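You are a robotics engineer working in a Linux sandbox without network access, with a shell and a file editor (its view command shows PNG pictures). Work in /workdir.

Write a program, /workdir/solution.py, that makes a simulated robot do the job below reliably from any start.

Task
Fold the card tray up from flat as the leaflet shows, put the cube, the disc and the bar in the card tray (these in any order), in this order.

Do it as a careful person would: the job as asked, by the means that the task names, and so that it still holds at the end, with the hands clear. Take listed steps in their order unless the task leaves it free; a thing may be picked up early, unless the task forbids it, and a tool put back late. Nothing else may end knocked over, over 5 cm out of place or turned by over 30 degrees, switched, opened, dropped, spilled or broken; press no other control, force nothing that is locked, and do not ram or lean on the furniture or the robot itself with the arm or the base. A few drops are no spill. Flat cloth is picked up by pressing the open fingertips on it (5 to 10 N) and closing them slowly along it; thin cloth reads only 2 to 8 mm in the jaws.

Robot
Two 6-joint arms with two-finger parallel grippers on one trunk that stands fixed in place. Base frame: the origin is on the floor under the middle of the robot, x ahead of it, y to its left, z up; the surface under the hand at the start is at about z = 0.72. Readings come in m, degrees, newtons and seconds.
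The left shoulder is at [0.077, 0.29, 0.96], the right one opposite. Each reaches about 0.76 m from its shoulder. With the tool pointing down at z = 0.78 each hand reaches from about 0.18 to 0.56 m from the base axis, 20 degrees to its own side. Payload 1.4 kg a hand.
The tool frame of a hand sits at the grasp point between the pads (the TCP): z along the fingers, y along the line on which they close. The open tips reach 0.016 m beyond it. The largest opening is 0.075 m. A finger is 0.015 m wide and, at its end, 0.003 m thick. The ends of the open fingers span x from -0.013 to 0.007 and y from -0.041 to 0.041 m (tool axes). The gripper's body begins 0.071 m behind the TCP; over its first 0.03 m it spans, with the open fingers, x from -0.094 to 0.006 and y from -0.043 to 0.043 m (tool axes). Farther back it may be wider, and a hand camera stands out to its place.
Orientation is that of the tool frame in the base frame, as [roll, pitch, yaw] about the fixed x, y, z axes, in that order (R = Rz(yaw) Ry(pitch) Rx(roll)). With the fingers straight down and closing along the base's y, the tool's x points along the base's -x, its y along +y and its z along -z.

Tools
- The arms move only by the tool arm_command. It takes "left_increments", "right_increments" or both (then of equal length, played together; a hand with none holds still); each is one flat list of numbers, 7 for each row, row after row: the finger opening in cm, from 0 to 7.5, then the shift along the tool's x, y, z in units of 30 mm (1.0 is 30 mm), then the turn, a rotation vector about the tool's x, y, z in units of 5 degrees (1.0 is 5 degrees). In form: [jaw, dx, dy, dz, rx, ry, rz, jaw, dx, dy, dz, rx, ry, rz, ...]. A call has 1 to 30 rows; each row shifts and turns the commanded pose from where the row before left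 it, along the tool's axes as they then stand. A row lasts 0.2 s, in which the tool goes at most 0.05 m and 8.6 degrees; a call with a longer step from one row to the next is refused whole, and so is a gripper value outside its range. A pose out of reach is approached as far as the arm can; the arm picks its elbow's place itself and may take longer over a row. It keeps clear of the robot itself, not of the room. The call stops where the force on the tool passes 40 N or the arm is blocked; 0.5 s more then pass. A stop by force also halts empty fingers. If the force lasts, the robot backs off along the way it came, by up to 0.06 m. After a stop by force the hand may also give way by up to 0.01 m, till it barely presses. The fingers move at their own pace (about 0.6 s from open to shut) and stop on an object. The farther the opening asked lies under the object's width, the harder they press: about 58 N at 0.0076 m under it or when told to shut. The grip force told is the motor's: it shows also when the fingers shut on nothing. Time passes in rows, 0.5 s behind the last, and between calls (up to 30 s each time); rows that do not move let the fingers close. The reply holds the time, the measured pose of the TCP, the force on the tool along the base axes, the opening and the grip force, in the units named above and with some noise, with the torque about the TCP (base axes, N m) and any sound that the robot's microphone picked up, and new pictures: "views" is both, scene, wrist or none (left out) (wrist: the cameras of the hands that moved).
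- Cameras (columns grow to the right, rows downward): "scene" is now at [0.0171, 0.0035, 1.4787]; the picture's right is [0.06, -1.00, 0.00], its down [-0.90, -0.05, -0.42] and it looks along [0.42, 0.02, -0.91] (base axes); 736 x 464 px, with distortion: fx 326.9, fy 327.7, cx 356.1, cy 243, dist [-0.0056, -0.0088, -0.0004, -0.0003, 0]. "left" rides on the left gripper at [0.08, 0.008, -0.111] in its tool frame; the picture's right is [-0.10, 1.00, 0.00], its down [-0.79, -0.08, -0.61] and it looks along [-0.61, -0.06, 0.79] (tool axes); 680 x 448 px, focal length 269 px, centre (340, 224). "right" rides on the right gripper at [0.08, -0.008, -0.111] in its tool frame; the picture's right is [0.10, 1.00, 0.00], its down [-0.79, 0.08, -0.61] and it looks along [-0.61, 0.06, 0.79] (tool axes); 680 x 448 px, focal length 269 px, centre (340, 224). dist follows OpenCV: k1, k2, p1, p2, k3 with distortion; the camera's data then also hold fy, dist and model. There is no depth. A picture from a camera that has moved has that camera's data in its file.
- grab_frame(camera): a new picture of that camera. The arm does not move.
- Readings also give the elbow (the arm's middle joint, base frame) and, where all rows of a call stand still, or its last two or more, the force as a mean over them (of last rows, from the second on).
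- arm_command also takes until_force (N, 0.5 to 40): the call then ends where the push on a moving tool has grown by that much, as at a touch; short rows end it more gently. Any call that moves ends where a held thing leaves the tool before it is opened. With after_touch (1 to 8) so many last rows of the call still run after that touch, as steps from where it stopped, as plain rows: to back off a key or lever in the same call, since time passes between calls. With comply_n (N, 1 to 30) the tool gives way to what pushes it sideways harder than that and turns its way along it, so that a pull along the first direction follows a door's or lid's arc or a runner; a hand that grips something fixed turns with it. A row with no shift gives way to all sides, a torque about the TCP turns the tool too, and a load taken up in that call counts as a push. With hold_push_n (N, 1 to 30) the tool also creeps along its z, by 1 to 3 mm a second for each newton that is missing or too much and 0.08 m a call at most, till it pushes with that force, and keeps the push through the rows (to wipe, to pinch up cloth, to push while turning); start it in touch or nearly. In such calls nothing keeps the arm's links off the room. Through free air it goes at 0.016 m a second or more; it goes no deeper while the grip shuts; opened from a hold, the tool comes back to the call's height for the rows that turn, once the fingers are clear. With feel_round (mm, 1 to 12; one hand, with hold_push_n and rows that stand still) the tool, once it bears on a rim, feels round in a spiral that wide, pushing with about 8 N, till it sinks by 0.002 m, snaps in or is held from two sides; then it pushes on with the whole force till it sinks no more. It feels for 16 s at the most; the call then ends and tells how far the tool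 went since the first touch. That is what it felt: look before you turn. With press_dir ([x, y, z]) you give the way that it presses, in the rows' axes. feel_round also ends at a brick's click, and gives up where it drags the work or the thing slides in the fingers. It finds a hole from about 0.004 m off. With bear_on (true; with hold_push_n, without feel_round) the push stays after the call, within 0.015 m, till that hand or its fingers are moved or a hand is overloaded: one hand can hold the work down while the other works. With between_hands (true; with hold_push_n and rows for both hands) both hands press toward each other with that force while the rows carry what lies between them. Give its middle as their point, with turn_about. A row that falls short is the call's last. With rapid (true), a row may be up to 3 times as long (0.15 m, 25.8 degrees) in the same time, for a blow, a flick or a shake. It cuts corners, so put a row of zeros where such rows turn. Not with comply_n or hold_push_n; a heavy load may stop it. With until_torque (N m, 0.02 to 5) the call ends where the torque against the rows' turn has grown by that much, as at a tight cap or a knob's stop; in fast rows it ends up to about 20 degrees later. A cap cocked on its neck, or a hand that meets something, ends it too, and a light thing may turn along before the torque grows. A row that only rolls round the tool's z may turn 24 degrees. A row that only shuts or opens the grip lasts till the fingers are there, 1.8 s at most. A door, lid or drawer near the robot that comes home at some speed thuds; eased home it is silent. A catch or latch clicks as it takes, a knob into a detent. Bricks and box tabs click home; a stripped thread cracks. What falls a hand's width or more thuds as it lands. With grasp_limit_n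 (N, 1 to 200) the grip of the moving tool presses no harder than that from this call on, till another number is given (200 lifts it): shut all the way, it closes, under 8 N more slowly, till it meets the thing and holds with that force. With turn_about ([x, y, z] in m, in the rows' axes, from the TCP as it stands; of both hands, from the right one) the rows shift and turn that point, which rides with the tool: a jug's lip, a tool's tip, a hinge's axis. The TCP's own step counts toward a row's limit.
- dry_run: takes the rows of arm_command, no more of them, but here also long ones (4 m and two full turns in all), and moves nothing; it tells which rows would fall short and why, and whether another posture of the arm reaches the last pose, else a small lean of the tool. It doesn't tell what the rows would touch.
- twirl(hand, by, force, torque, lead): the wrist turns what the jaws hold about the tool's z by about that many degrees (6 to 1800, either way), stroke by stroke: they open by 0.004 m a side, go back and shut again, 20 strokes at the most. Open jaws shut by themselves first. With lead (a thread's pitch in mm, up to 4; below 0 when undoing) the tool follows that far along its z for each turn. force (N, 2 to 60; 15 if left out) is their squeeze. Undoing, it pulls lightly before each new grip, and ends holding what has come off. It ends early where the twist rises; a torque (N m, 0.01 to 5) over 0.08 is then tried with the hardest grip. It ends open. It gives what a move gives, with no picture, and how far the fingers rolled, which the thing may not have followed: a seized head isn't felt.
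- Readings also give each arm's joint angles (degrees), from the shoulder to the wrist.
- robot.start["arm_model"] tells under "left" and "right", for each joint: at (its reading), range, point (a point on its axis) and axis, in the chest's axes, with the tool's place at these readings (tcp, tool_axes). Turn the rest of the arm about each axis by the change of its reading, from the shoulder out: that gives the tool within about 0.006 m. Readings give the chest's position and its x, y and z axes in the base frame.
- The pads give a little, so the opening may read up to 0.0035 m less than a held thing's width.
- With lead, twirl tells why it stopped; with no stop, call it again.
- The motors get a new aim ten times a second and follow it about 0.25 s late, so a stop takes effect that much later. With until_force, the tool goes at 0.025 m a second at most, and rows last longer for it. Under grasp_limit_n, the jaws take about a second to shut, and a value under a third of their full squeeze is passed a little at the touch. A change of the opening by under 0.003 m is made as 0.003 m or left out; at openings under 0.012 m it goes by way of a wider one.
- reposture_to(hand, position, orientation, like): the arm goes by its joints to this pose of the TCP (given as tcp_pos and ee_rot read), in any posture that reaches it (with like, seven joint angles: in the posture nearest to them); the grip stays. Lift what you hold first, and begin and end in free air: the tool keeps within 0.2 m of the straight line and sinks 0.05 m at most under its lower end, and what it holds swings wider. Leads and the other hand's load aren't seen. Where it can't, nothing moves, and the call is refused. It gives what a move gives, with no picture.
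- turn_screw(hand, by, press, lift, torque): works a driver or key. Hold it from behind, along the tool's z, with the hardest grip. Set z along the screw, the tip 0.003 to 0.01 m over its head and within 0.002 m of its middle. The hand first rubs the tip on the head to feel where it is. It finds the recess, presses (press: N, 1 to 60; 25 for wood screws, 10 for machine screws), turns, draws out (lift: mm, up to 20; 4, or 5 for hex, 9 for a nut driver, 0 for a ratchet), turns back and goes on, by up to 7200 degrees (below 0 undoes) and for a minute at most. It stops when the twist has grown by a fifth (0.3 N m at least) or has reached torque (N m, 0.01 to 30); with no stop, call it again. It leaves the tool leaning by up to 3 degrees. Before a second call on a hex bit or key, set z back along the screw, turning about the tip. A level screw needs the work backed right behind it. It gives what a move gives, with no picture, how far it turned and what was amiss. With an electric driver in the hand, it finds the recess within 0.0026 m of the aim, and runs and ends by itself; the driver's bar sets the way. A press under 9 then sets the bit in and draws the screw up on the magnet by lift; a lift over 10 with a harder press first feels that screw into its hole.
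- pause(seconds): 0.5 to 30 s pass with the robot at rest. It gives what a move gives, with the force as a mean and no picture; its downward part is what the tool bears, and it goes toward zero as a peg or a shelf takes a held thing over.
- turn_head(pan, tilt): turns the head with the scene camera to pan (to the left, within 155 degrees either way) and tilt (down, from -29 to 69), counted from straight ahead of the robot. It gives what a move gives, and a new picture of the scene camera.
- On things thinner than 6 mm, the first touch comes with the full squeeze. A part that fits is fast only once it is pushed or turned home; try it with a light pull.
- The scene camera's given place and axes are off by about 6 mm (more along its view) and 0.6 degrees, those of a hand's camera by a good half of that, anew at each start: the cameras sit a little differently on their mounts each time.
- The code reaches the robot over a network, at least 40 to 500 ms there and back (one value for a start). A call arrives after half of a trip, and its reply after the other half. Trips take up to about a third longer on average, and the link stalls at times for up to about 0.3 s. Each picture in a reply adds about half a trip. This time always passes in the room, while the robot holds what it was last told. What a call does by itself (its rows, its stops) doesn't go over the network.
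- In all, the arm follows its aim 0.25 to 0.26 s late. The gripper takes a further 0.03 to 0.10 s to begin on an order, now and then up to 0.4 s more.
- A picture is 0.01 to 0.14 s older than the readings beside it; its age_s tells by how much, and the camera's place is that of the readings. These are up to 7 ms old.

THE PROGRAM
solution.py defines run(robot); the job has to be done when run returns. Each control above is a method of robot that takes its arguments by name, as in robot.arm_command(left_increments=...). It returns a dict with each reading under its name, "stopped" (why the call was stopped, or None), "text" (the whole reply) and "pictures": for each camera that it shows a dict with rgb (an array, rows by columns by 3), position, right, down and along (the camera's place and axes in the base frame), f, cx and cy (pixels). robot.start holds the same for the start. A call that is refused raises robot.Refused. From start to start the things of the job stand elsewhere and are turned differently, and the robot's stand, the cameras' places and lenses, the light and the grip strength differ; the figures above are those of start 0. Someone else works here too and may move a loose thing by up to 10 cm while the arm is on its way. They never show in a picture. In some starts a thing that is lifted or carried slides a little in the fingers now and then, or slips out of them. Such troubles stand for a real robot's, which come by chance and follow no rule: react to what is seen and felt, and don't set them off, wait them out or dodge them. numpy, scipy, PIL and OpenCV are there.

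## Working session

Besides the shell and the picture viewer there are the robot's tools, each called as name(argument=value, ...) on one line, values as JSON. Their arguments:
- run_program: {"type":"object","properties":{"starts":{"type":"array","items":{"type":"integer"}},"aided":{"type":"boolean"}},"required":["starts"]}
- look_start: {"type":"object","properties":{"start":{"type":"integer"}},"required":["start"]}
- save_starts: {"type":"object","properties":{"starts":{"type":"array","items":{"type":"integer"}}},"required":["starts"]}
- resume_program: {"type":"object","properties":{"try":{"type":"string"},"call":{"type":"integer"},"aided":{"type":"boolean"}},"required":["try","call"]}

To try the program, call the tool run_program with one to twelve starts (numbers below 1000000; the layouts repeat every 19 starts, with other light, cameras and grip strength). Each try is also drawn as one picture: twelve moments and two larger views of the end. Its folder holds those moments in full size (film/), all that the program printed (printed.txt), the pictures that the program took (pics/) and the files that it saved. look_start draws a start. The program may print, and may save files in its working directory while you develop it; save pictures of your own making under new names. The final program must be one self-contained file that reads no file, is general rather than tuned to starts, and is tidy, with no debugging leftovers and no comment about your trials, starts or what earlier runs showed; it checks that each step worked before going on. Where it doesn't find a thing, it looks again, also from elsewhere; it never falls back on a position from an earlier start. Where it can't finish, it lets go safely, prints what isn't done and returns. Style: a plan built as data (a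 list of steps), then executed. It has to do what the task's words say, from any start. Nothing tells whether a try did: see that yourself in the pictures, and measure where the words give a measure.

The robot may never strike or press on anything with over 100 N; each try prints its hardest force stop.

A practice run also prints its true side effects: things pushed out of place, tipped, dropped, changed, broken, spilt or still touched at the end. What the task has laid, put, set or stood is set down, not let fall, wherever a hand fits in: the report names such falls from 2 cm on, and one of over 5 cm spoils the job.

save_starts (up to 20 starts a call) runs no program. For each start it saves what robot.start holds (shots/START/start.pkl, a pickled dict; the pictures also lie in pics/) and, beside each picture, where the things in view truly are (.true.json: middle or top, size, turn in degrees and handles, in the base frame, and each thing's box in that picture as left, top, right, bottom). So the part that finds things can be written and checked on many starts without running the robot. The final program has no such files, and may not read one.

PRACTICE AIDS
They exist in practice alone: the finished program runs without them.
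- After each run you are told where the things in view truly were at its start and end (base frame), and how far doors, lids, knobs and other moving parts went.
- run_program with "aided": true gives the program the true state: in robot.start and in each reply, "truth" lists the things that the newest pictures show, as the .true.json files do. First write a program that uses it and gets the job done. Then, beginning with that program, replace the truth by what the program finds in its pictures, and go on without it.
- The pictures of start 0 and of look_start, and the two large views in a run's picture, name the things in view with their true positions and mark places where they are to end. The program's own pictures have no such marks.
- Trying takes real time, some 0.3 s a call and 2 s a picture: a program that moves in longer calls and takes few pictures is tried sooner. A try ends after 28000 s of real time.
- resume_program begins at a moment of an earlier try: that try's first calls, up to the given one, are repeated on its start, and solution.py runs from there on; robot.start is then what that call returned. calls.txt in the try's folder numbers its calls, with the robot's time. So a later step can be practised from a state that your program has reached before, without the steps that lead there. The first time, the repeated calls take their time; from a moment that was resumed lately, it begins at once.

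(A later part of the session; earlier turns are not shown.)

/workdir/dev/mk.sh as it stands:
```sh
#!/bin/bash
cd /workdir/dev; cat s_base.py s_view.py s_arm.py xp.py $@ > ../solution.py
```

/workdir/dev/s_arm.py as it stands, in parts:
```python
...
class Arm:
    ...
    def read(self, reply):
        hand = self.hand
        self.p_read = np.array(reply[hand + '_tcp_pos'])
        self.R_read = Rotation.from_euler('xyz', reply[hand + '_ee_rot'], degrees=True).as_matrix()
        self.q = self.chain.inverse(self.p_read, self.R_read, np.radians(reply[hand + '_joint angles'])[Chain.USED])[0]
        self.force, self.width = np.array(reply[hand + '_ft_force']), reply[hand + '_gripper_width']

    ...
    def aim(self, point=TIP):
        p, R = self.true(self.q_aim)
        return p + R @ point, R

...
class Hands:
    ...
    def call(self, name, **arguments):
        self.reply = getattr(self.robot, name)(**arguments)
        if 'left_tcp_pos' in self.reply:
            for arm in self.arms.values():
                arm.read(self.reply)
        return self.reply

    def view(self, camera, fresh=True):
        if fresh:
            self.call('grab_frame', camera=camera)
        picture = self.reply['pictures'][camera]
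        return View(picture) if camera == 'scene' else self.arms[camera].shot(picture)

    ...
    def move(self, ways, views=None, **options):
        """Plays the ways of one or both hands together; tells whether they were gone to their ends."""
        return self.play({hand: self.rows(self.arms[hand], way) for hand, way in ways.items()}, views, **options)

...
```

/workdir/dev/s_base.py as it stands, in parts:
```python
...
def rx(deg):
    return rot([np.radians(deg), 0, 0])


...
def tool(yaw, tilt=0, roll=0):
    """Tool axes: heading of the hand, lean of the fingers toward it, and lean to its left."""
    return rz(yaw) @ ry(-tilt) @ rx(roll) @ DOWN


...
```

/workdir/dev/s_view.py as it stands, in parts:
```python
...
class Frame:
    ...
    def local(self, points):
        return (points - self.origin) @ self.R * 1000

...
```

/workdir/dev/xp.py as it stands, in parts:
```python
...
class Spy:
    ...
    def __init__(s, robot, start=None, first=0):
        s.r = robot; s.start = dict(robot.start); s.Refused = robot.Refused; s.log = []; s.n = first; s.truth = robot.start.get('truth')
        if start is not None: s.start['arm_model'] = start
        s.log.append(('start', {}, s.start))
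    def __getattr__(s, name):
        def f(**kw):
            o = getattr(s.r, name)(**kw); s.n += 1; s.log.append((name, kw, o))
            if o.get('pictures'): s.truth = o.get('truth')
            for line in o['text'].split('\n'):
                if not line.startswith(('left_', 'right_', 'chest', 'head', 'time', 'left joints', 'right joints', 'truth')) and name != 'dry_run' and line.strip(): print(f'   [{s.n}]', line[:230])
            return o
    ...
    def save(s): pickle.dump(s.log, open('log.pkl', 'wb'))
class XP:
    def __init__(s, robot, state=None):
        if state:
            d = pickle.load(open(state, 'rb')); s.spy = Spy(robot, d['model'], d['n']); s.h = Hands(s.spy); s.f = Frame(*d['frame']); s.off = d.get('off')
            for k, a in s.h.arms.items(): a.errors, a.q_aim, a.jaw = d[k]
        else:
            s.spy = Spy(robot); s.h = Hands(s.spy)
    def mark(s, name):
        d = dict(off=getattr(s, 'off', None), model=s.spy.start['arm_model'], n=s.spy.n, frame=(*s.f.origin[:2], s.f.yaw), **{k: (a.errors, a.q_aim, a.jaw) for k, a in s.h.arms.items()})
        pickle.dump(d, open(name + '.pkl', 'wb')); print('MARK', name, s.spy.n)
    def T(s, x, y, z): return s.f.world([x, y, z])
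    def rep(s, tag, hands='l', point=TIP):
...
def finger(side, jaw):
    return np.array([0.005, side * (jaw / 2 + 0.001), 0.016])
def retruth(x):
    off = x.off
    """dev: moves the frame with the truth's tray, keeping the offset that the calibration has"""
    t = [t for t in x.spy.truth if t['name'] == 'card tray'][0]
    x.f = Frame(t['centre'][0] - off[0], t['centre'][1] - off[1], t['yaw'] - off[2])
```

resume_program(try="023_start10", call=43, aided=true)

```text
start 10: the program ran to its end; ended at 313 s after 21 calls; force stops 0; side effects: lab tray back is still touched; picture: runs/024_start10/film.png
truly, at the start (base frame, m): card tray middle [0.384, -0.102, 0.721], turned -132.0 degrees; cube middle [0.686, -0.085, 0.736], turned 31.0 degrees; card tray inside top [0.387, -0.105, 0.723], turned -132.0 degrees; disc middle [0.667, 0.176, 0.73], turned -100.0 degrees; bar middle [0.578, 0.119, 0.729], turned -167.0 degrees; card tray left front ear middle [0.402, 0.047, 0.721], turned to 0.0 degrees (shut 90.0, open 0.0); card tray right outer wall middle [0.3, -0.195, 0.721], turned to 0.0 degrees (shut 90.0, open 0.0); card tray right front ear middle [0.238, -0.134, 0.721], turned to 0.0 degrees (shut 90.0, open 0.0); card tray right wall top middle [0.28, -0.217, 0.721], turned to 0.0 degrees (shut 90.0, open 0.0); card tray right inner wall middle [0.261, -0.239, 0.721], turned to 0.0 degrees (shut 90.0, open 0.0); card tray front wall middle [0.319, -0.043, 0.721], turned to 0.0 degrees (shut 90.0, open 0.0); card tray right back ear middle [0.367, -0.251, 0.721], turned to 0.0 degrees (shut 90.0, open 0.0); card tray back wall middle [0.45, -0.161, 0.721], turned to 0.0 degrees (shut 90.0, open 0.0); card tray left outer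 wall middle [0.468, -0.009, 0.721], turned to 0.0 degrees (shut 90.0, open 0.0); card tray left wall top middle [0.488, 0.013, 0.721], turned to 0.0 degrees (shut 90.0, open 0.0); card tray left inner wall middle [0.508, 0.035, 0.721], turned to 0.0 degrees (shut 90.0, open 0.0)
truly, at the end (base frame, m): card tray middle [0.411, -0.127, 0.722], turned -144.0 degrees; cube middle [0.686, -0.085, 0.736], turned 31.0 degrees; card tray inside top [0.413, -0.131, 0.723], turned -144.0 degrees; disc middle [0.667, 0.176, 0.73], turned -100.0 degrees; bar middle [0.578, 0.119, 0.729], turned -167.0 degrees; card tray back wall middle [0.451, -0.183, 0.747], turned to 76.1 degrees (shut 90.0, open 0.0); card tray right back ear middle [0.352, -0.254, 0.746], turned to -0.6 degrees (shut 90.0, open 0.0); card tray left back ear middle [0.55, -0.111, 0.746], turned to -0.5 degrees (shut 90.0, open 0.0); card tray right outer wall middle [0.31, -0.201, 0.722], turned to 0.5 degrees (shut 90.0, open 0.0); card tray left outer wall middle [0.512, -0.054, 0.722], turned to 0.0 degrees (shut 90.0, open 0.0); card tray right wall top middle [0.285, -0.218, 0.722], turned to -0.0 degrees (shut 90.0, open 0.0); card tray front wall middle [0.359, -0.056, 0.722], turned to 1.1 degrees (shut 90.0, open 0.0); card tray left wall top middle [0.537, -0.037, 0.722], turned to 0.0 degrees (shut 90.0, open 0.0); card tray right inner wall middle [0.262, -0.235, 0.722], turned to -0.0 degrees (shut 90.0, open 0.0); card tray left front ear middle [0.459, 0.014, 0.722], turned to 0.1 degrees (shut 90.0, open 0.0); card tray right front ear middle [0.261, -0.129, 0.722], turned to 0.5 degrees (shut 90.0, open 0.0)
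truly, parts that move: card tray left front ear turns from 90 (shut) to 0 (open) degrees: 0 at the start, 0 to 0.1 on the way, 0.1 at the end; card tray right outer wall turns from 90 (shut) to 0 (open) degrees: 0 at the start, 0 to 0.6 on the way, 0.5 at the end; card tray right front ear turns from 90 (shut) to 0 (open) degrees: 0 at the start, 0 to 0.6 on the way, 0.5 at the end; card tray right wall top turns from 90 (shut) to 0 (open) degrees: 0 at the start, 0 to 0 on the way, -0 at the end; card tray right inner wall turns from 90 (shut) to 0 (open) degrees: 0 at the start, 0 to 0 on the way, -0 at the end; card tray front wall turns from 90 (shut) to 0 (open) degrees: 0 at the start, 0 to 1.2 on the way, 1.1 at the end; card tray right back ear turns from 90 (shut) to 0 (open) degrees: 0 at the start, -0.6 to 0 on the way, -0.6 at the end; card tray back wall turns from 90 (shut) to 0 (open) degrees: 0 at the start, 0 to 134.6 on the way, 76.1 at the end
 44 up 120: r aim [10.  51.  19.7] at [ 8.6 49.6 23.2] F [-1.7 -1.9  5.3] | bw=120 fw=1 tray [-0.8  0.6  2. ] 1 0
 45 open: r aim [10.  61.5 71.5] at [ 6.  65.  71.4] F [ 0.4 -0.7 -3. ] | bw=64 fw=1 tray [-3.4  6.8  1. ] -1 0
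   [47] taken
 47 later: r aim [10.  61.5 71.5] at [ 9.8 63.3 72. ] F [-1.3  0.6 -1.9] | bw=64 fw=1 tray [-3.4  6.8  1. ] -1 0
 49 up 120: r aim [10.  51.4 19.9] at [ 9.4 48.3 21.5] F [ 0.9 -0.8  4.4] | bw=118 fw=1 tray [-2.5 -3.1  1. ] 1 0
 51 open: r aim [10.  61.5 71.5] at [ 4.4 63.6 71.9] F [ 0.4 -0.1 -3.2] | bw=69 fw=1 tray [-5.9  8.6  2. ] -1 0
   [53] taken
 53 later: r aim [10.  61.5 71.5] at [ 8.5 62.1 72.3] F [-1.6  0.6 -1.1] | bw=69 fw=1 tray [-5.9  8.6  2. ] -1 0
 55 up 120: r aim [10.  51.2 19.8] at [ 7.8 49.2 22.5] F [ 0.4 -0.6  4.9] | bw=119 fw=1 tray [-2.6 -1.7  1. ] 1 0
 56 open: r aim [10.  61.5 71.5] at [ 6.3 64.  71. ] F [ 0.3  0.  -1.6] | bw=70 fw=1 tray [-3.8  8.1  2. ] -1 0
   [58] taken
 58 later: r aim [10.  61.5 71.5] at [ 9.4 62.5 71.8] F [-0.3  0.5 -1.5] | bw=70 fw=1 tray [-3.8  8.1  2. ] -1 0
 60 up 135: r aim [10.  46.7 16.4] at [ 7.7 45.1 17.7] F [ 2.2 -0.1  3.8] | bw=135 fw=1 tray [-2.2  0.4  1. ] 1 0
 61 open: r aim [10.  61.5 71.5] at [ 5.3 63.5 70.7] F [ 0.6  0.1 -2.6] | bw=75 fw=1 rbe=-1 rfe=1 row=1 tray [-5.8 10.6  1. ] -1 0
   [63] taken
 63 later: r aim [10.  61.5 71.5] at [ 8.7 62.2 72.1] F [-1.7 -0.8 -0.2] | bw=75 fw=1 rbe=-1 rfe=1 row=1 tray [-5.8 10.6  1. ] -1 0
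```

```bash
cd /workdir/dev; cat > e15.py <<'E'
def angle(x, name): return [t['now'] for t in x.spy.truth if t['name'] == 'card tray ' + name][0]
WN = {1: 'back wall', -1: 'front wall'}
def pry(x, side, top, grip, force, xt=10, head=180, tilt=5, c=14, hand='right'):
    h = x.h; a = h.arms[hand]; k = hand[0]; T = x.T; s = side
    th = np.radians(angle(x, WN[side])); edge = 61.5 + 53.4 * np.cos(th) + 1.5 * np.sin(th)
    Rf = lambda r: x.f.R @ rx(side * r) @ tool(head, tilt)
    y = 61.5 - c - 2; jaw = (edge + 4 - y) / 1000; pt = finger(s, jaw); z = -4
    h.move({hand: [dict(p=T(xt, side * y, 30 + 53 * np.sin(th)), R=Rf(-3), jaw=jaw, point=pt), dict(p=T(xt, side * y, 9), step=.01, rest=2), dict(p=T(xt, side * y, z), step=.003, rest=1)]})
    z -= (force - a.force[2]) / 1.4
    h.move({hand: [dict(p=T(xt, side * y, z), point=pt, step=.004), dict(jaw=0, rows=3, rest=3)]}, grasp_limit_n=grip)
    w0 = a.width; pt = finger(s, w0); y = x.f.local(a.aim(pt)[0])[1] - 3 * side; x.rep(f'shut {w0} {h.reply[hand + "_grip_force"]}', k, pt)
    h.move({hand: [dict(p=T(xt, y, z + max(0, r - 20) * 0.1), point=pt, R=Rf(r), rows=1) for r in np.linspace(-3, top, int(top / 2.5))[1:]] + [dict(rest=1)]}, views='wrist')
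    x.rep(f'roll {top} {a.width} {h.reply[hand + "_grip_force"]}', k, finger(s, a.width))
    h.move({hand: [dict(p=T(xt, y, 0), point=pt, jaw=0.075, rows=3, rest=1), dict(p=T(xt, y, 15), point=pt), dict(p=T(xt, y, 70), R=Rf(0), point=pt)]}, views='wrist'); x.rep('off', '')
    retruth(x)
def erect(x, side, top=138, xt=10, head=180, tilt=15, lean=30, hand='right', dwell=0):
    h = x.h; a = h.arms[hand]; k = hand[0]; T = x.T; th = angle(x, WN[side])
    W = lambda a, r: T(xt, side * (61.5 + r * np.cos(np.radians(a))), 1.5 + r * np.sin(np.radians(a)))
    Rw = lambda a: x.f.R @ rx(side * (a - 90)) @ tool(head, tilt)
    first = max(th, 90 - lean); R = Rw(first); p = W(th, 24)
    h.move({hand: [dict(p=p - 0.05 * R[:, 2], R=R, jaw=.036), dict(p=p, step=.01, rest=1), dict(p=W(first, 24), jaw=0, rows=4, rest=2)]}, views='wrist', grasp_limit_n=200); x.rep('grip', k)
    h.move({hand: [dict(p=W(a, 21), R=Rw(a), step=.01) for a in np.linspace(first, top, 16)] + [dict(rest=2)]}, views='wrist'); x.rep(f'up {top}', k)
    if dwell: h.call('pause', seconds=dwell)
    h.move({hand: [dict(p=W(a, 23), R=Rw(a), step=.01) for a in np.arange(top, 84, -6)] + [dict(jaw=.04, rows=4), dict(p=W(85, 70))]}, views='wrist'); x.rep('open', '')
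    retruth(x)
E
cat > r.py <<'E'
def run(robot):
    x = XP(robot, '/workdir/runs/014_start10/cal.pkl'); h = x.h; T = x.T; x.off = np.array([0.0053, 0.0005, 0])
    try:
        h.view('scene')
        for side in (1, -1):
            for top, grip, force in ((14, 18, 28), (32, 15, 25), (55, 15, 22)): pry(x, side, top, grip, force)
            erect(x, side)
        x.mark('walls')
    finally:
        x.spy.save()
E
./mk.sh e15.py r.py
```

```text
(no output)
```

resume_program(try="014_start10", call=17, aided=true)

```text
start 10: the program crashed; ended at 56 s after 1 calls; force stops 0; side effects: none; picture: runs/025_start10/film.png
truly, at the start (base frame, m): card tray middle [0.384, -0.102, 0.721], turned -132.0 degrees; cube middle [0.686, -0.085, 0.736], turned 31.0 degrees; card tray inside top [0.387, -0.105, 0.723], turned -132.0 degrees; disc middle [0.667, 0.176, 0.73], turned -100.0 degrees; bar middle [0.578, 0.119, 0.729], turned -167.0 degrees; card tray left front ear middle [0.402, 0.047, 0.721], turned to 0.0 degrees (shut 90.0, open 0.0); card tray right outer wall middle [0.3, -0.195, 0.721], turned to 0.0 degrees (shut 90.0, open 0.0); card tray right front ear middle [0.238, -0.134, 0.721], turned to 0.0 degrees (shut 90.0, open 0.0); card tray right wall top middle [0.28, -0.217, 0.721], turned to 0.0 degrees (shut 90.0, open 0.0); card tray right inner wall middle [0.261, -0.239, 0.721], turned to 0.0 degrees (shut 90.0, open 0.0); card tray front wall middle [0.319, -0.043, 0.721], turned to 0.0 degrees (shut 90.0, open 0.0); card tray right back ear middle [0.367, -0.251, 0.721], turned to 0.0 degrees (shut 90.0, open 0.0); card tray back wall middle [0.45, -0.161, 0.721], turned to 0.0 degrees (shut 90.0, open 0.0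); card tray left outer wall middle [0.468, -0.009, 0.721], turned to 0.0 degrees (shut 90.0, open 0.0); card tray left wall top middle [0.488, 0.013, 0.721], turned to 0.0 degrees (shut 90.0, open 0.0); card tray left inner wall middle [0.508, 0.035, 0.721], turned to 0.0 degrees (shut 90.0, open 0.0)
truly, at the end (base frame, m): card tray middle [0.384, -0.102, 0.721], turned -132.0 degrees; cube middle [0.686, -0.085, 0.736], turned 31.0 degrees; card tray inside top [0.387, -0.105, 0.723], turned -132.0 degrees; disc middle [0.667, 0.176, 0.73], turned -100.0 degrees; bar middle [0.578, 0.119, 0.729], turned -167.0 degrees; black air hose middle [0.182, -0.456, 0.724]; card tray right inner wall middle [0.261, -0.239, 0.721], turned to 0.0 degrees (shut 90.0, open 0.0); card tray right wall top middle [0.28, -0.217, 0.721], turned to 0.0 degrees (shut 90.0, open 0.0); red air hose middle [0.149, -0.489, 0.724]; card tray right back ear middle [0.367, -0.251, 0.721], turned to 0.0 degrees (shut 90.0, open 0.0); card tray right outer wall middle [0.3, -0.195, 0.721], turned to 0.0 degrees (shut 90.0, open 0.0); black hose plug middle [0.281, -0.553, 0.727], turned 45.0 degrees; card tray left front ear middle [0.402, 0.047, 0.721], turned to 0.0 degrees (shut 90.0, open 0.0); yellow air hose middle [0.116, -0.521, 0.724]; red hose plug middle [0.254, -0.594, 0.727], turned 45.0 degrees; card tray right front ear middle [0.238, -0.134, 0.721], turned to 0.0 degrees (shut 90.0, open 0.0)
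truly, parts that move: card tray left front ear turns from 90 (shut) to 0 (open) degrees: 0 at the start, 0 to 0 on the way, 0 at the end; card tray right outer wall turns from 90 (shut) to 0 (open) degrees: 0 at the start, 0 to 0 on the way, 0 at the end; card tray right front ear turns from 90 (shut) to 0 (open) degrees: 0 at the start, 0 to 0 on the way, 0 at the end; card tray right wall top turns from 90 (shut) to 0 (open) degrees: 0 at the start, 0 to 0 on the way, 0 at the end; card tray right inner wall turns from 90 (shut) to 0 (open) degrees: 0 at the start, 0 to 0 on the way, 0 at the end; card tray front wall turns from 90 (shut) to 0 (open) degrees: 0 at the start, 0 to 0 on the way, 0 at the end; card tray right back ear turns from 90 (shut) to 0 (open) degrees: 0 at the start, 0 to 0 on the way, 0 at the end; card tray back wall turns from 90 (shut) to 0 (open) degrees: 0 at the start, 0 to 0 on the way, 0 at the end
   [18] taken
Traceback (most recent call last):
  File "solution.py", line 538, in run
    for top, grip, force in ((14, 18, 28), (32, 15, 25), (55, 15, 22)): pry(x, side, top, grip, force)
                                                                        ~~~^^^^^^^^^^^^^^^^^^^^^^^^^^^
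  File "solution.py", line 512, in pry
    th = np.radians(angle(x, WN[side])); edge = 61.5 + 53.4 * np.cos(th) + 1.5 * np.sin(th)
                    ~~~~~^^^^^^^^^^^^^
  File "solution.py", line 508, in angle
    def angle(x, name): return [t['now'] for t in x.spy.truth if t['name'] == 'card tray ' + name][0]
                               ~~~~~~~~~~~~~~~~~~~~~~~~~~~~~~~~~~~~~~~~~~~~~~~~~~~~~~~~~~~~~~~~~~~^^^
IndexError: list index out of range
```

```bash
cd /workdir/dev; python - <<'E'
s=open('xp.py').read()
s=s.replace("if o.get('pictures'): s.truth = o.get('truth')","if o.get('pictures') and 'truth' in o: s.truth = o['truth']; s.known.update({t['name']: t for t in o['truth']})")
s=s.replace("s.log = []; s.n = first;","s.log = []; s.known = {t['name']: t for t in robot.start.get('truth', [])}; s.n = first;")
s=s.replace("t = [t for t in x.spy.truth if t['name'] == 'card tray'][0]","t = x.spy.known['card tray']")
s=s.replace("d = dict(off=","d = dict(known=s.spy.known, off=").replace("s.off = d.get('off')","s.off = d.get('off'); s.spy.known = {**d.get('known', {}), **s.spy.known}")
s=s.replace("and line.strip():","and line.strip() not in ('', 'taken'):")
s+='''
def angle(x, name): return x.spy.known.get('card tray ' + name, {'now': 0})['now']
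'''
open('xp.py','w').write(s)
s=open('e15.py').read(); open('e15.py','w').write(s[s.index('WN ='):])
E
sed -i "/h.view('scene')/d" r.py; ./mk.sh e15.py r.py
```

```text
(no output)
```

resume_program(try="014_start10", call=17, aided=true)

```text
start 10: the program ran to its end; ended at 190 s after 30 calls; force stops 0; side effects: none; picture: runs/026_start10/film.png
truly, at the start (base frame, m): card tray middle [0.384, -0.102, 0.721], turned -132.0 degrees; cube middle [0.686, -0.085, 0.736], turned 31.0 degrees; card tray inside top [0.387, -0.105, 0.723], turned -132.0 degrees; disc middle [0.667, 0.176, 0.73], turned -100.0 degrees; bar middle [0.578, 0.119, 0.729], turned -167.0 degrees; card tray left front ear middle [0.402, 0.047, 0.721], turned to 0.0 degrees (shut 90.0, open 0.0); card tray right outer wall middle [0.3, -0.195, 0.721], turned to 0.0 degrees (shut 90.0, open 0.0); card tray right front ear middle [0.238, -0.134, 0.721], turned to 0.0 degrees (shut 90.0, open 0.0); card tray right wall top middle [0.28, -0.217, 0.721], turned to 0.0 degrees (shut 90.0, open 0.0); card tray right inner wall middle [0.261, -0.239, 0.721], turned to 0.0 degrees (shut 90.0, open 0.0); card tray front wall middle [0.319, -0.043, 0.721], turned to 0.0 degrees (shut 90.0, open 0.0); card tray right back ear middle [0.367, -0.251, 0.721], turned to 0.0 degrees (shut 90.0, open 0.0); card tray back wall middle [0.45, -0.161, 0.721], turned to 0.0 degrees (shut 90.0, open 0.0); card tray left outer wall middle [0.468, -0.009, 0.721], turned to 0.0 degrees (shut 90.0, open 0.0); card tray left wall top middle [0.488, 0.013, 0.721], turned to 0.0 degrees (shut 90.0, open 0.0); card tray left inner wall middle [0.508, 0.035, 0.721], turned to 0.0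 degrees (shut 90.0, open 0.0)
truly, at the end (base frame, m): card tray middle [0.393, -0.109, 0.721], turned -133.0 degrees; cube middle [0.686, -0.085, 0.736], turned 31.0 degrees; card tray inside top [0.396, -0.112, 0.723], turned -133.0 degrees; disc middle [0.667, 0.176, 0.73], turned -100.0 degrees; bar middle [0.578, 0.119, 0.729], turned -167.0 degrees; card tray front wall middle [0.343, -0.062, 0.747], turned to 73.1 degrees (shut 90.0, open 0.0); card tray right front ear middle [0.26, -0.152, 0.746], turned to -1.2 degrees (shut 90.0, open 0.0); card tray back wall middle [0.445, -0.156, 0.747], turned to 72.3 degrees (shut 90.0, open 0.0); card tray right outer wall middle [0.309, -0.201, 0.722], turned to 0.0 degrees (shut 90.0, open 0.0); card tray left front ear middle [0.425, 0.028, 0.746], turned to -1.2 degrees (shut 90.0, open 0.0); card tray right wall top middle [0.288, -0.223, 0.722], turned to 0.0 degrees (shut 90.0, open 0.0); card tray left outer wall middle [0.478, -0.017, 0.722], turned to 0.1 degrees (shut 90.0, open 0.0); card tray right back ear middle [0.362, -0.246, 0.745], turned to -1.0 degrees (shut 90.0, open 0.0); card tray right inner wall middle [0.268, -0.244, 0.722], turned to -0.0 degrees (shut 90.0, open 0.0); card tray left back ear middle [0.527, -0.067, 0.745], turned to -1.0 degrees (shut 90.0, open 0.0); card tray left wall top middle [0.499, 0.005, 0.722], turned to 0.0 degrees (shut 90.0, open 0.0)
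truly, parts that move: card tray left front ear turns from 90 (shut) to 0 (open) degrees: 0 at the start, -3.4 to 0.1 on the way, -1.2 at the end; card tray right outer wall turns from 90 (shut) to 0 (open) degrees: 0 at the start, 0 to 0.6 on the way, 0 at the end; card tray right front ear turns from 90 (shut) to 0 (open) degrees: 0 at the start, -3.4 to 0.7 on the way, -1.2 at the end; card tray right wall top turns from 90 (shut) to 0 (open) degrees: 0 at the start, 0 to 0 on the way, 0 at the end; card tray right inner wall turns from 90 (shut) to 0 (open) degrees: 0 at the start, 0 to 0 on the way, -0 at the end; card tray front wall turns from 90 (shut) to 0 (open) degrees: 0 at the start, 0 to 137.7 on the way, 73.1 at the end; card tray right back ear turns from 90 (shut) to 0 (open) degrees: 0 at the start, -4 to 0 on the way, -1 at the end; card tray back wall turns from 90 (shut) to 0 (open) degrees: 0 at the start, 0 to 138.2 on the way, 72.3 at the end
 19 shut 0.0668 14.1: r aim [ 10.   48.8 -19. ] at [14.  48.8 -2.3] F [-2.9  1.4 28.7]
 20 roll 14 0.0651 15.5: r aim [ 10.   46.6 -18.7] at [15.  48.6 -3.4] F [-2.3 -1.8 30.8] | bw=23 tray [0.2 4.3 1. ] 0 0
 21 off: | bw=5 tray [-0.5  3.6  1. ] 0 0
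 23 shut 0.0672 11.6: r aim [ 10.   48.6 -16.9] at [13.4 49.4 -1.4] F [ 0.4 -0.7 27.2]
 24 roll 32 0.05 0.0: r aim [ 10.   52.8 -11. ] at [12.1 58.5  0.4] F [ 0.2 -4.1 15.7] | bw=19 tray [0.1 1.4 2. ] 0 0
 25 off: | bw=19 tray [-0.1 -2.8  1. ] 0 0
 27 shut 0.063 10.6: r aim [ 10.   49.4 -13.9] at [12.3 49.8 -0.6] F [ 0.6 -0.4 22.4]
 28 roll 55 0.0315 7.1: r aim [10.  55.5  2.7] at [10.6 61.5 15.3] F [0.8 0.5 6.7] | bw=89 row=1 tray [1.6 2.8 1. ] 2 0
 29 off: | bw=43 tray [ 3.  -9.4  1. ] 3 0
 30 grip: r aim [10.  73.5 22.3] at [11.  70.4 26.5] F [0.6 3.7 3.2] | bw=58 tray [-1.5 -7.7  1. ] 0 0
 31 up 138: r aim [10.  45.9 15.6] at [ 8.4 45.2 20.5] F [-1.1 -1.4  7.3] | bw=138 lbe=-4 rbe=-4 tray [-3.6  6.1  1. ] 1 0
 32 open: | bw=74 lbe=-1 rbe=-1 rfe=1 row=1 tray [-2.9  6.7  1. ] -1 0
 34 shut 0.0655 15.9: r aim [ 10.  -49.4 -16.3] at [ 14.1 -46.7  -1.3] F [ 1.  -4.9 28.7]
 35 roll 14 0.064 15.1: r aim [ 10.  -47.2 -15.9] at [ 14.9 -47.2  -1.9] F [ 0.4 -0.2 29.5] | bw=74 fw=24 lbe=-1 rbe=-1 rfe=1 row=1 tray [-0.6  0.8  1. ] 0 0
 36 off: | bw=73 fw=6 lbe=-1 rbe=-1 rfe=1 row=1 tray [-0.6  0.8  1. ] 0 0
 38 shut 0.0672 11.5: r aim [ 10.  -48.5 -14.5] at [ 13.9 -45.2  -1.1] F [-0.2 -5.  27.6]
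 39 roll 32 0.0462 0.1: r aim [ 10.  -54.4  -7.6] at [ 11.9 -59.3   2. ] F [-2.8  3.2 13. ] | bw=73 fw=19 lbe=-1 rbe=-1 rfe=1 tray [1.1 4.9 4. ] 0 2
 40 off: | bw=73 fw=19 lbe=-1 rbe=-1 rfe=1 tray [2.3 9.7 1. ] -1 0
 42 shut 0.0689 10.1: r aim [ 10.  -46.6 -11.7] at [ 13.3 -45.6  -0.3] F [-1.4 -5.1 25.4]
 43 roll 55 0.035 8.2: r aim [ 10.  -53.3   5.7] at [ 11.5 -58.1  15.8] F [ 4.6 -3.5  6.2] | bw=73 fw=65 lbe=-1 rbe=-1 rfe=1 tray [2.  8.4 1. ] -2 0
 44 off: | bw=73 fw=31 lbe=-1 rbe=-1 rfe=1 tray [2.1 9.8 1. ] -2 0
 45 grip: r aim [ 10.  -73.5  22.3] at [ 10.5 -69.4  25.5] F [-1.5 -3.7  1.5] | bw=72 fw=57 lbe=-1 low=1 rbe=-1 rfe=1 tray [-1.8  9.3  1. ] -1 0
 46 up 138: r aim [ 10.  -45.9  15.6] at [  7.5 -45.5  20.4] F [ 1.2 -2.2  5.8] | bw=72 fw=138 lbe=-1 lfe=-3 rbe=-1 rfe=-3 tray [-7.3 -5.4  1. ] -2 0
 47 open: | bw=72 fw=73 lbe=-1 lfe=-1 rbe=-1 rfe=-1 tray [-3.1 -7.   1. ] 0 0
MARK walls 47
```

```bash
cd /workdir; ls; ls dev; cat dev/mk.sh
```

```text
dev
pics
runs
shots
solution.py
start0
tmp
arm0.py
base.py
cal.pkl
cal1.py
cal2.py
cal3.pkl
cal3.py
cal4.py
e1.py
e10.py
e11.py
e12.py
e13.py
e14.py
e15.py
e2.py
e3.py
e4.py
e5.py
e6.py
e7.py
e8.py
e9.py
geo1.py
kin.py
map1.py
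mk.sh
mont.py
r.py
rect.py
rect2.py
s_arm.py
s_base.py
s_view.py
t_apex.py
t_tips.py
vis0.py
xp.py
#!/bin/bash
cd /workdir/dev; cat s_base.py s_view.py s_arm.py xp.py $@ > ../solution.py
```

```bash
cd /workdir/dev; cat s_base.py s_view.py
```

```text
import pickle
import cv2
import numpy as np
from scipy.ndimage import map_coordinates
from scipy.optimize import least_squares
from scipy.spatial.transform import Rotation

HANDS = ('left', 'right')
TABLE = 0.72                                # height of the table top
DOWN = np.diag([-1.0, 1.0, -1.0])           # tool axes with the fingers straight down
UP = np.array([0.0, 0.0, 1.0])


class Trouble(Exception):
    """A step could not be done."""


def rot(v):
    return cv2.Rodrigues(np.asarray(v, float))[0]


def rotvec(R):
    return Rotation.from_matrix(R).as_rotvec()


def rx(deg):
    return rot([np.radians(deg), 0, 0])


def ry(deg):
    return rot([0, np.radians(deg), 0])


def rz(deg):
    return rot([0, 0, np.radians(deg)])


def unit(v):
    v = np.asarray(v, float)
    return v / (np.linalg.norm(v, axis=-1, keepdims=True) + 1e-12)


def wrap(deg, period=360):
    return (deg + period / 2) % period - period / 2


def tool(yaw, tilt=0, roll=0):
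    """Tool axes: heading of the hand, lean of the fingers toward it, and lean to its left."""
    return rz(yaw) @ ry(-tilt) @ rx(roll) @ DOWN


class Chain:
    """The six joints of an arm, from the model that the robot gives."""
    USED = [0, 1, 3, 4, 5, 6]

    def __init__(self, start, hand):
        model = start['arm_model'][hand]
        chest = UP * round(start['chest position'][2], 3)
        self.at = np.radians(model['at'])[self.USED]
        self.range = np.radians(model['range'])[self.USED]
        self.point = np.array(model['point'])[self.USED] + chest
        self.axis = unit(np.array(model['axis'])[self.USED])
        self.tcp = np.array(model['tcp']) + chest
        self.axes = Rotation.from_matrix(np.array(model['tool_axes']).T).as_matrix()

    def forward(self, q):
        """TCP, tool axes, and a point and the axis of each joint."""
        R, t = np.eye(3), np.zeros(3)
        points, axes = np.empty((6, 3)), np.empty((6, 3))
        for i in range(6):
            points[i], axes[i] = R @ self.point[i] + t, R @ self.axis[i]
            R = R @ rot(self.axis[i] * (q[i] - self.at[i]))
            t = points[i] - R @ self.point[i]
        return R @ self.tcp + t, R @ self.axes, points, axes

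    def inverse(self, p, R, q, margin=0.0):
        """Joint angles near q for a pose, and by how much they miss it."""
        weight = np.array([1, 1, 1, 0.2, 0.2, 0.2])
        for _ in range(30):
            p0, R0, points, axes = self.forward(q)
            miss = np.concatenate([p - p0, cv2.Rodrigues(R @ R0.T)[0][:, 0]]) * weight
            if miss @ miss < 4e-10:
                break
            J = np.vstack([np.cross(axes, p0 - points).T, axes.T]) * weight[:, None]
            step = np.linalg.solve(J.T @ J + 2e-5 * np.eye(6), J.T @ miss)
            q = np.clip(q + step * min(1, 0.4 / np.abs(step).max()), self.range[:, 0] + margin, self.range[:, 1] - margin)
        return q, np.linalg.norm(miss)


class View:
    """A picture with its camera."""

    def __init__(self, picture):
        self.rgb = picture['rgb']
        self.pos = np.array(picture['position'], float)
        self.R = Rotation.from_matrix(np.array([picture[k] for k in ('right', 'down', 'along')]).T).as_matrix()
        self.f = np.array([picture['f'], picture.get('fy', picture['f'])])
        self.c = np.array([picture['cx'], picture['cy']]) - 0.5
        self.dist = picture.get('dist')
        smooth = cv2.GaussianBlur(self.rgb.astype(np.float32), (0, 0), 0.7)
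        self.light = smooth.mean(2)
        self.warm = smooth[..., 0] - smooth[..., 2]
        self.hue = self.warm / (smooth[..., 0] + smooth[..., 2] + 8)     # card above 0, table below

    def project(self, points, pos=None, R=None):
        d = (points - (self.pos if pos is None else pos)) @ (self.R if R is None else R)
        z = np.maximum(d[..., 2], 1e-3)
        x, y = d[..., 0] / z, d[..., 1] / z
        if self.dist is not None:
            k1, k2, p1, p2, k3 = self.dist
            r = np.minimum(x * x + y * y, 3.0)
            g = 1 + r * (k1 + r * (k2 + r * k3))
            x, y = x * g + 2 * p1 * x * y + p2 * (r + 2 * x * x), y * g + p1 * (r + 2 * y * y) + 2 * p2 * x * y
        return np.stack([x, y], -1) * self.f + self.c

    @staticmethod
    def at(image, uv):
        return map_coordinates(image, [uv[..., 1], uv[..., 0]], order=1, cval=np.nan)


class Frame:
    """A place and a heading on the table; its own coordinates are in mm."""

    def __init__(self, x, y, yaw):
        self.origin, self.yaw, self.R = np.array([x, y, TABLE]), yaw, rz(yaw)

    def world(self, points):
        return np.asarray(points, float) @ self.R.T / 1000 + self.origin

    def local(self, points):
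        return (points - self.origin) @ self.R * 1000

    def moved(self, dx, dy, dyaw):
        return Frame(self.origin[0] + dx, self.origin[1] + dy, self.yaw + dyaw)


CARD = 3.0
# A quarter of the flat blank's outline, from the middle of a long wall to the middle of an end.
BLANK = np.array([(0, 114.9), (92, 114.9), (98, 112.7), (127.8, 110.7), (152.8, 96.9), (152.8, 70),
                  (156, 59), (209.7, 56), (209.7, 46), (209.7, 18), (209.7, 0)])
QUARTERS = ((1, 1), (-1, 1), (-1, -1), (1, -1))


def blank_edges():
    """Points along the flat blank's outline, with their outward normals."""
    points, normals = [], []
    for a, b, count in zip(BLANK, BLANK[1:], (12, 0, 5, 4, 5, 0, 8, 2, 0, 4)):
        t = unit(b - a)
        for k in (np.arange(count) + 0.7) / (count + 0.4):
            for sx, sy in QUARTERS:
                points.append([*(a + k * (b - a)) * (sx, sy), 0])
                normals.append([-t[1] * sx, t[0] * sy, 0])
    return np.array(points), np.array(normals)


def blank_mask(xy, grow=0):
    x, y = np.abs(xy[..., 0]) - grow, np.abs(xy[..., 1]) - grow
    return (x < 209.7) & (y < np.interp(x, BLANK[:8, 0] + np.arange(8) * 1e-3, BLANK[:8, 1]))


def locate_blank(view, near=None, span=0.14):
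    """The flat blank's frame, by matching its shape against the colours on the table, and how well it fits."""
    cell = 0.004
    mid, half = ((0.42, -0.13), 0.52) if near is None else (near.origin[:2], 0.25 + span)
    steps = np.arange(-half, half, cell)
    x, y = np.meshgrid(steps + mid[0], steps + mid[1], indexing='ij')
    hue = np.nan_to_num(view.at(view.hue, view.project(np.stack([x, y, x * 0 + TABLE], -1))))
    score = (hue > 0.17).astype(np.float32) - (hue < -0.1)
    grid = np.stack(np.meshgrid(*[np.arange(-60, 61) * cell * 1000] * 2, indexing='ij'), -1)
    best = (-np.inf, None)
    for yaw in np.arange(-225, -45, 2.0):
        local = grid @ rz(yaw)[:2, :2]
        inside = blank_mask(local)
        match = cv2.matchTemplate(score, 2 * inside.astype(np.float32) - blank_mask(local, 20), cv2.TM_CCORR)
        i, j = np.unravel_index(match.argmax(), match.shape)
        if match[i, j] / inside.sum() > best[0]:
            best = (match[i, j] / inside.sum(), Frame(x[i + 60, 0], y[0, j + 60], yaw))
    return best[1], best[0]


def card_edges(view, uv, normal, reach):
    """Looks along each normal for the step from card to table."""
    s = np.arange(-reach - 4, reach + 4.1, 0.5)
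    line = uv[:, None] + s[None, :, None] * normal[:, None]
    warm, hue = view.at(view.warm, line), view.at(view.hue, line)
    inner, outer, s = hue[:, :-16], hue[:, 16:], s[8:-8]
    step = np.nan_to_num(warm[:, 6:-10] - warm[:, 10:-6])
    score = step * ((inner > 0.1) & (outer < -0.04) & (inner - outer > 0.3)) * (1 - 0.5 * (s / (reach + 1)) ** 2)
    i, k = np.arange(len(uv)), np.clip(score.argmax(1), 1, len(s) - 2)
    a, b, c = step[i, k - 1], step[i, k], step[i, k + 1]
    shift = s[k] + 0.5 * np.clip(0.5 * (a - c) / np.minimum(a - 2 * b + c, -1e-6), -1, 1)
    return uv + shift[:, None] * normal, score[i, k] > 6


def trace_blank(view, frame, reaches=(16, 8, 4, 3, 3)):
    """The blank's outline in a picture: points of the blank, where each lies, and the outline's normal there."""
    points, normals = blank_edges()
    x = np.zeros(6)
    out = normals @ frame.R.T
    points[:, 2] = np.where(((view.pos - frame.world(points)) * out).sum(1) > 0, 0, CARD)
    P = frame.world(points)

    def seen(x, P):
        return view.project(P, view.pos + x[:3], rot(x[3:]) @ view.R)

    for reach in reaches:
        uv = seen(x, P)
        normal = unit(seen(x, P + 0.002 * np.cross(out, UP)) - uv)[:, ::-1] * (1, -1)
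        normal *= np.sign(((seen(x, P + 0.002 * out) - uv) * normal).sum(1))[:, None]
        hit, found = card_edges(view, uv, normal, reach)
        if found.sum() < 20:
            return None

        def misses(x):
            return np.concatenate([((seen(x, P) - hit) * normal).sum(1)[found], x[:3] / 0.03, x[3:] / 0.15])

        x = least_squares(misses, x, loss='cauchy', f_scale=max(0.5, reach / 5), x_scale=[1e-3] * 3 + [5e-3] * 3).x
    good = found & (np.abs(((seen(x, P) - hit) * normal).sum(1)) < 1)
    if good.sum() < max(30, 0.75 * found.sum()):
        return None
    return points[good], hit[good], normal[good]


def fingertip(light, guess):
    """Where the dark point of a finger lies in a picture, within some pixels of a guess."""
    zoom, half = 4, 26
    u0, v0 = np.round(guess).astype(int) - half
    patch = cv2.resize(light[v0:v0 + 2 * half, u0:u0 + 2 * half], None, fx=zoom, fy=zoom, interpolation=cv2.INTER_CUBIC)
    dark, bright = np.percentile(patch, 4), np.percentile(patch, 60)
    for _ in range(2):
        labels, boxes = cv2.connectedComponentsWithStats((patch < (dark + bright) / 2).astype(np.uint8))[1:3]
        rising = [k for k in range(1, len(boxes)) if boxes[k, 1] + boxes[k, 3] == len(patch) and boxes[k, 1] > 0]
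        if not rising or bright < 1.25 * dark:
            return None
        finger = labels == max(rising, key=lambda k: boxes[k, 4])
        top = finger.any(1).argmax()
        rows = slice(top + 4 * zoom, top + 10 * zoom)
        if not 3 * zoom < finger[rows].sum(1).mean() < 16 * zoom:
            return None
        grown, shrunk = (f(finger.astype(np.uint8), np.ones((5 * zoom, 5 * zoom))) > 0 for f in (cv2.dilate, cv2.erode))
        dark = np.median(patch[:top + 20 * zoom][shrunk[:top + 20 * zoom]]) if shrunk[:top + 20 * zoom].any() else dark
        bright = np.median(patch[~grown])
    u = np.nonzero(finger[top + 2 * zoom:top + 6 * zoom])[1].mean()
    return np.array([u0 + (u + 0.5) / zoom - 0.5, v0 + top / zoom - 0.5])
```

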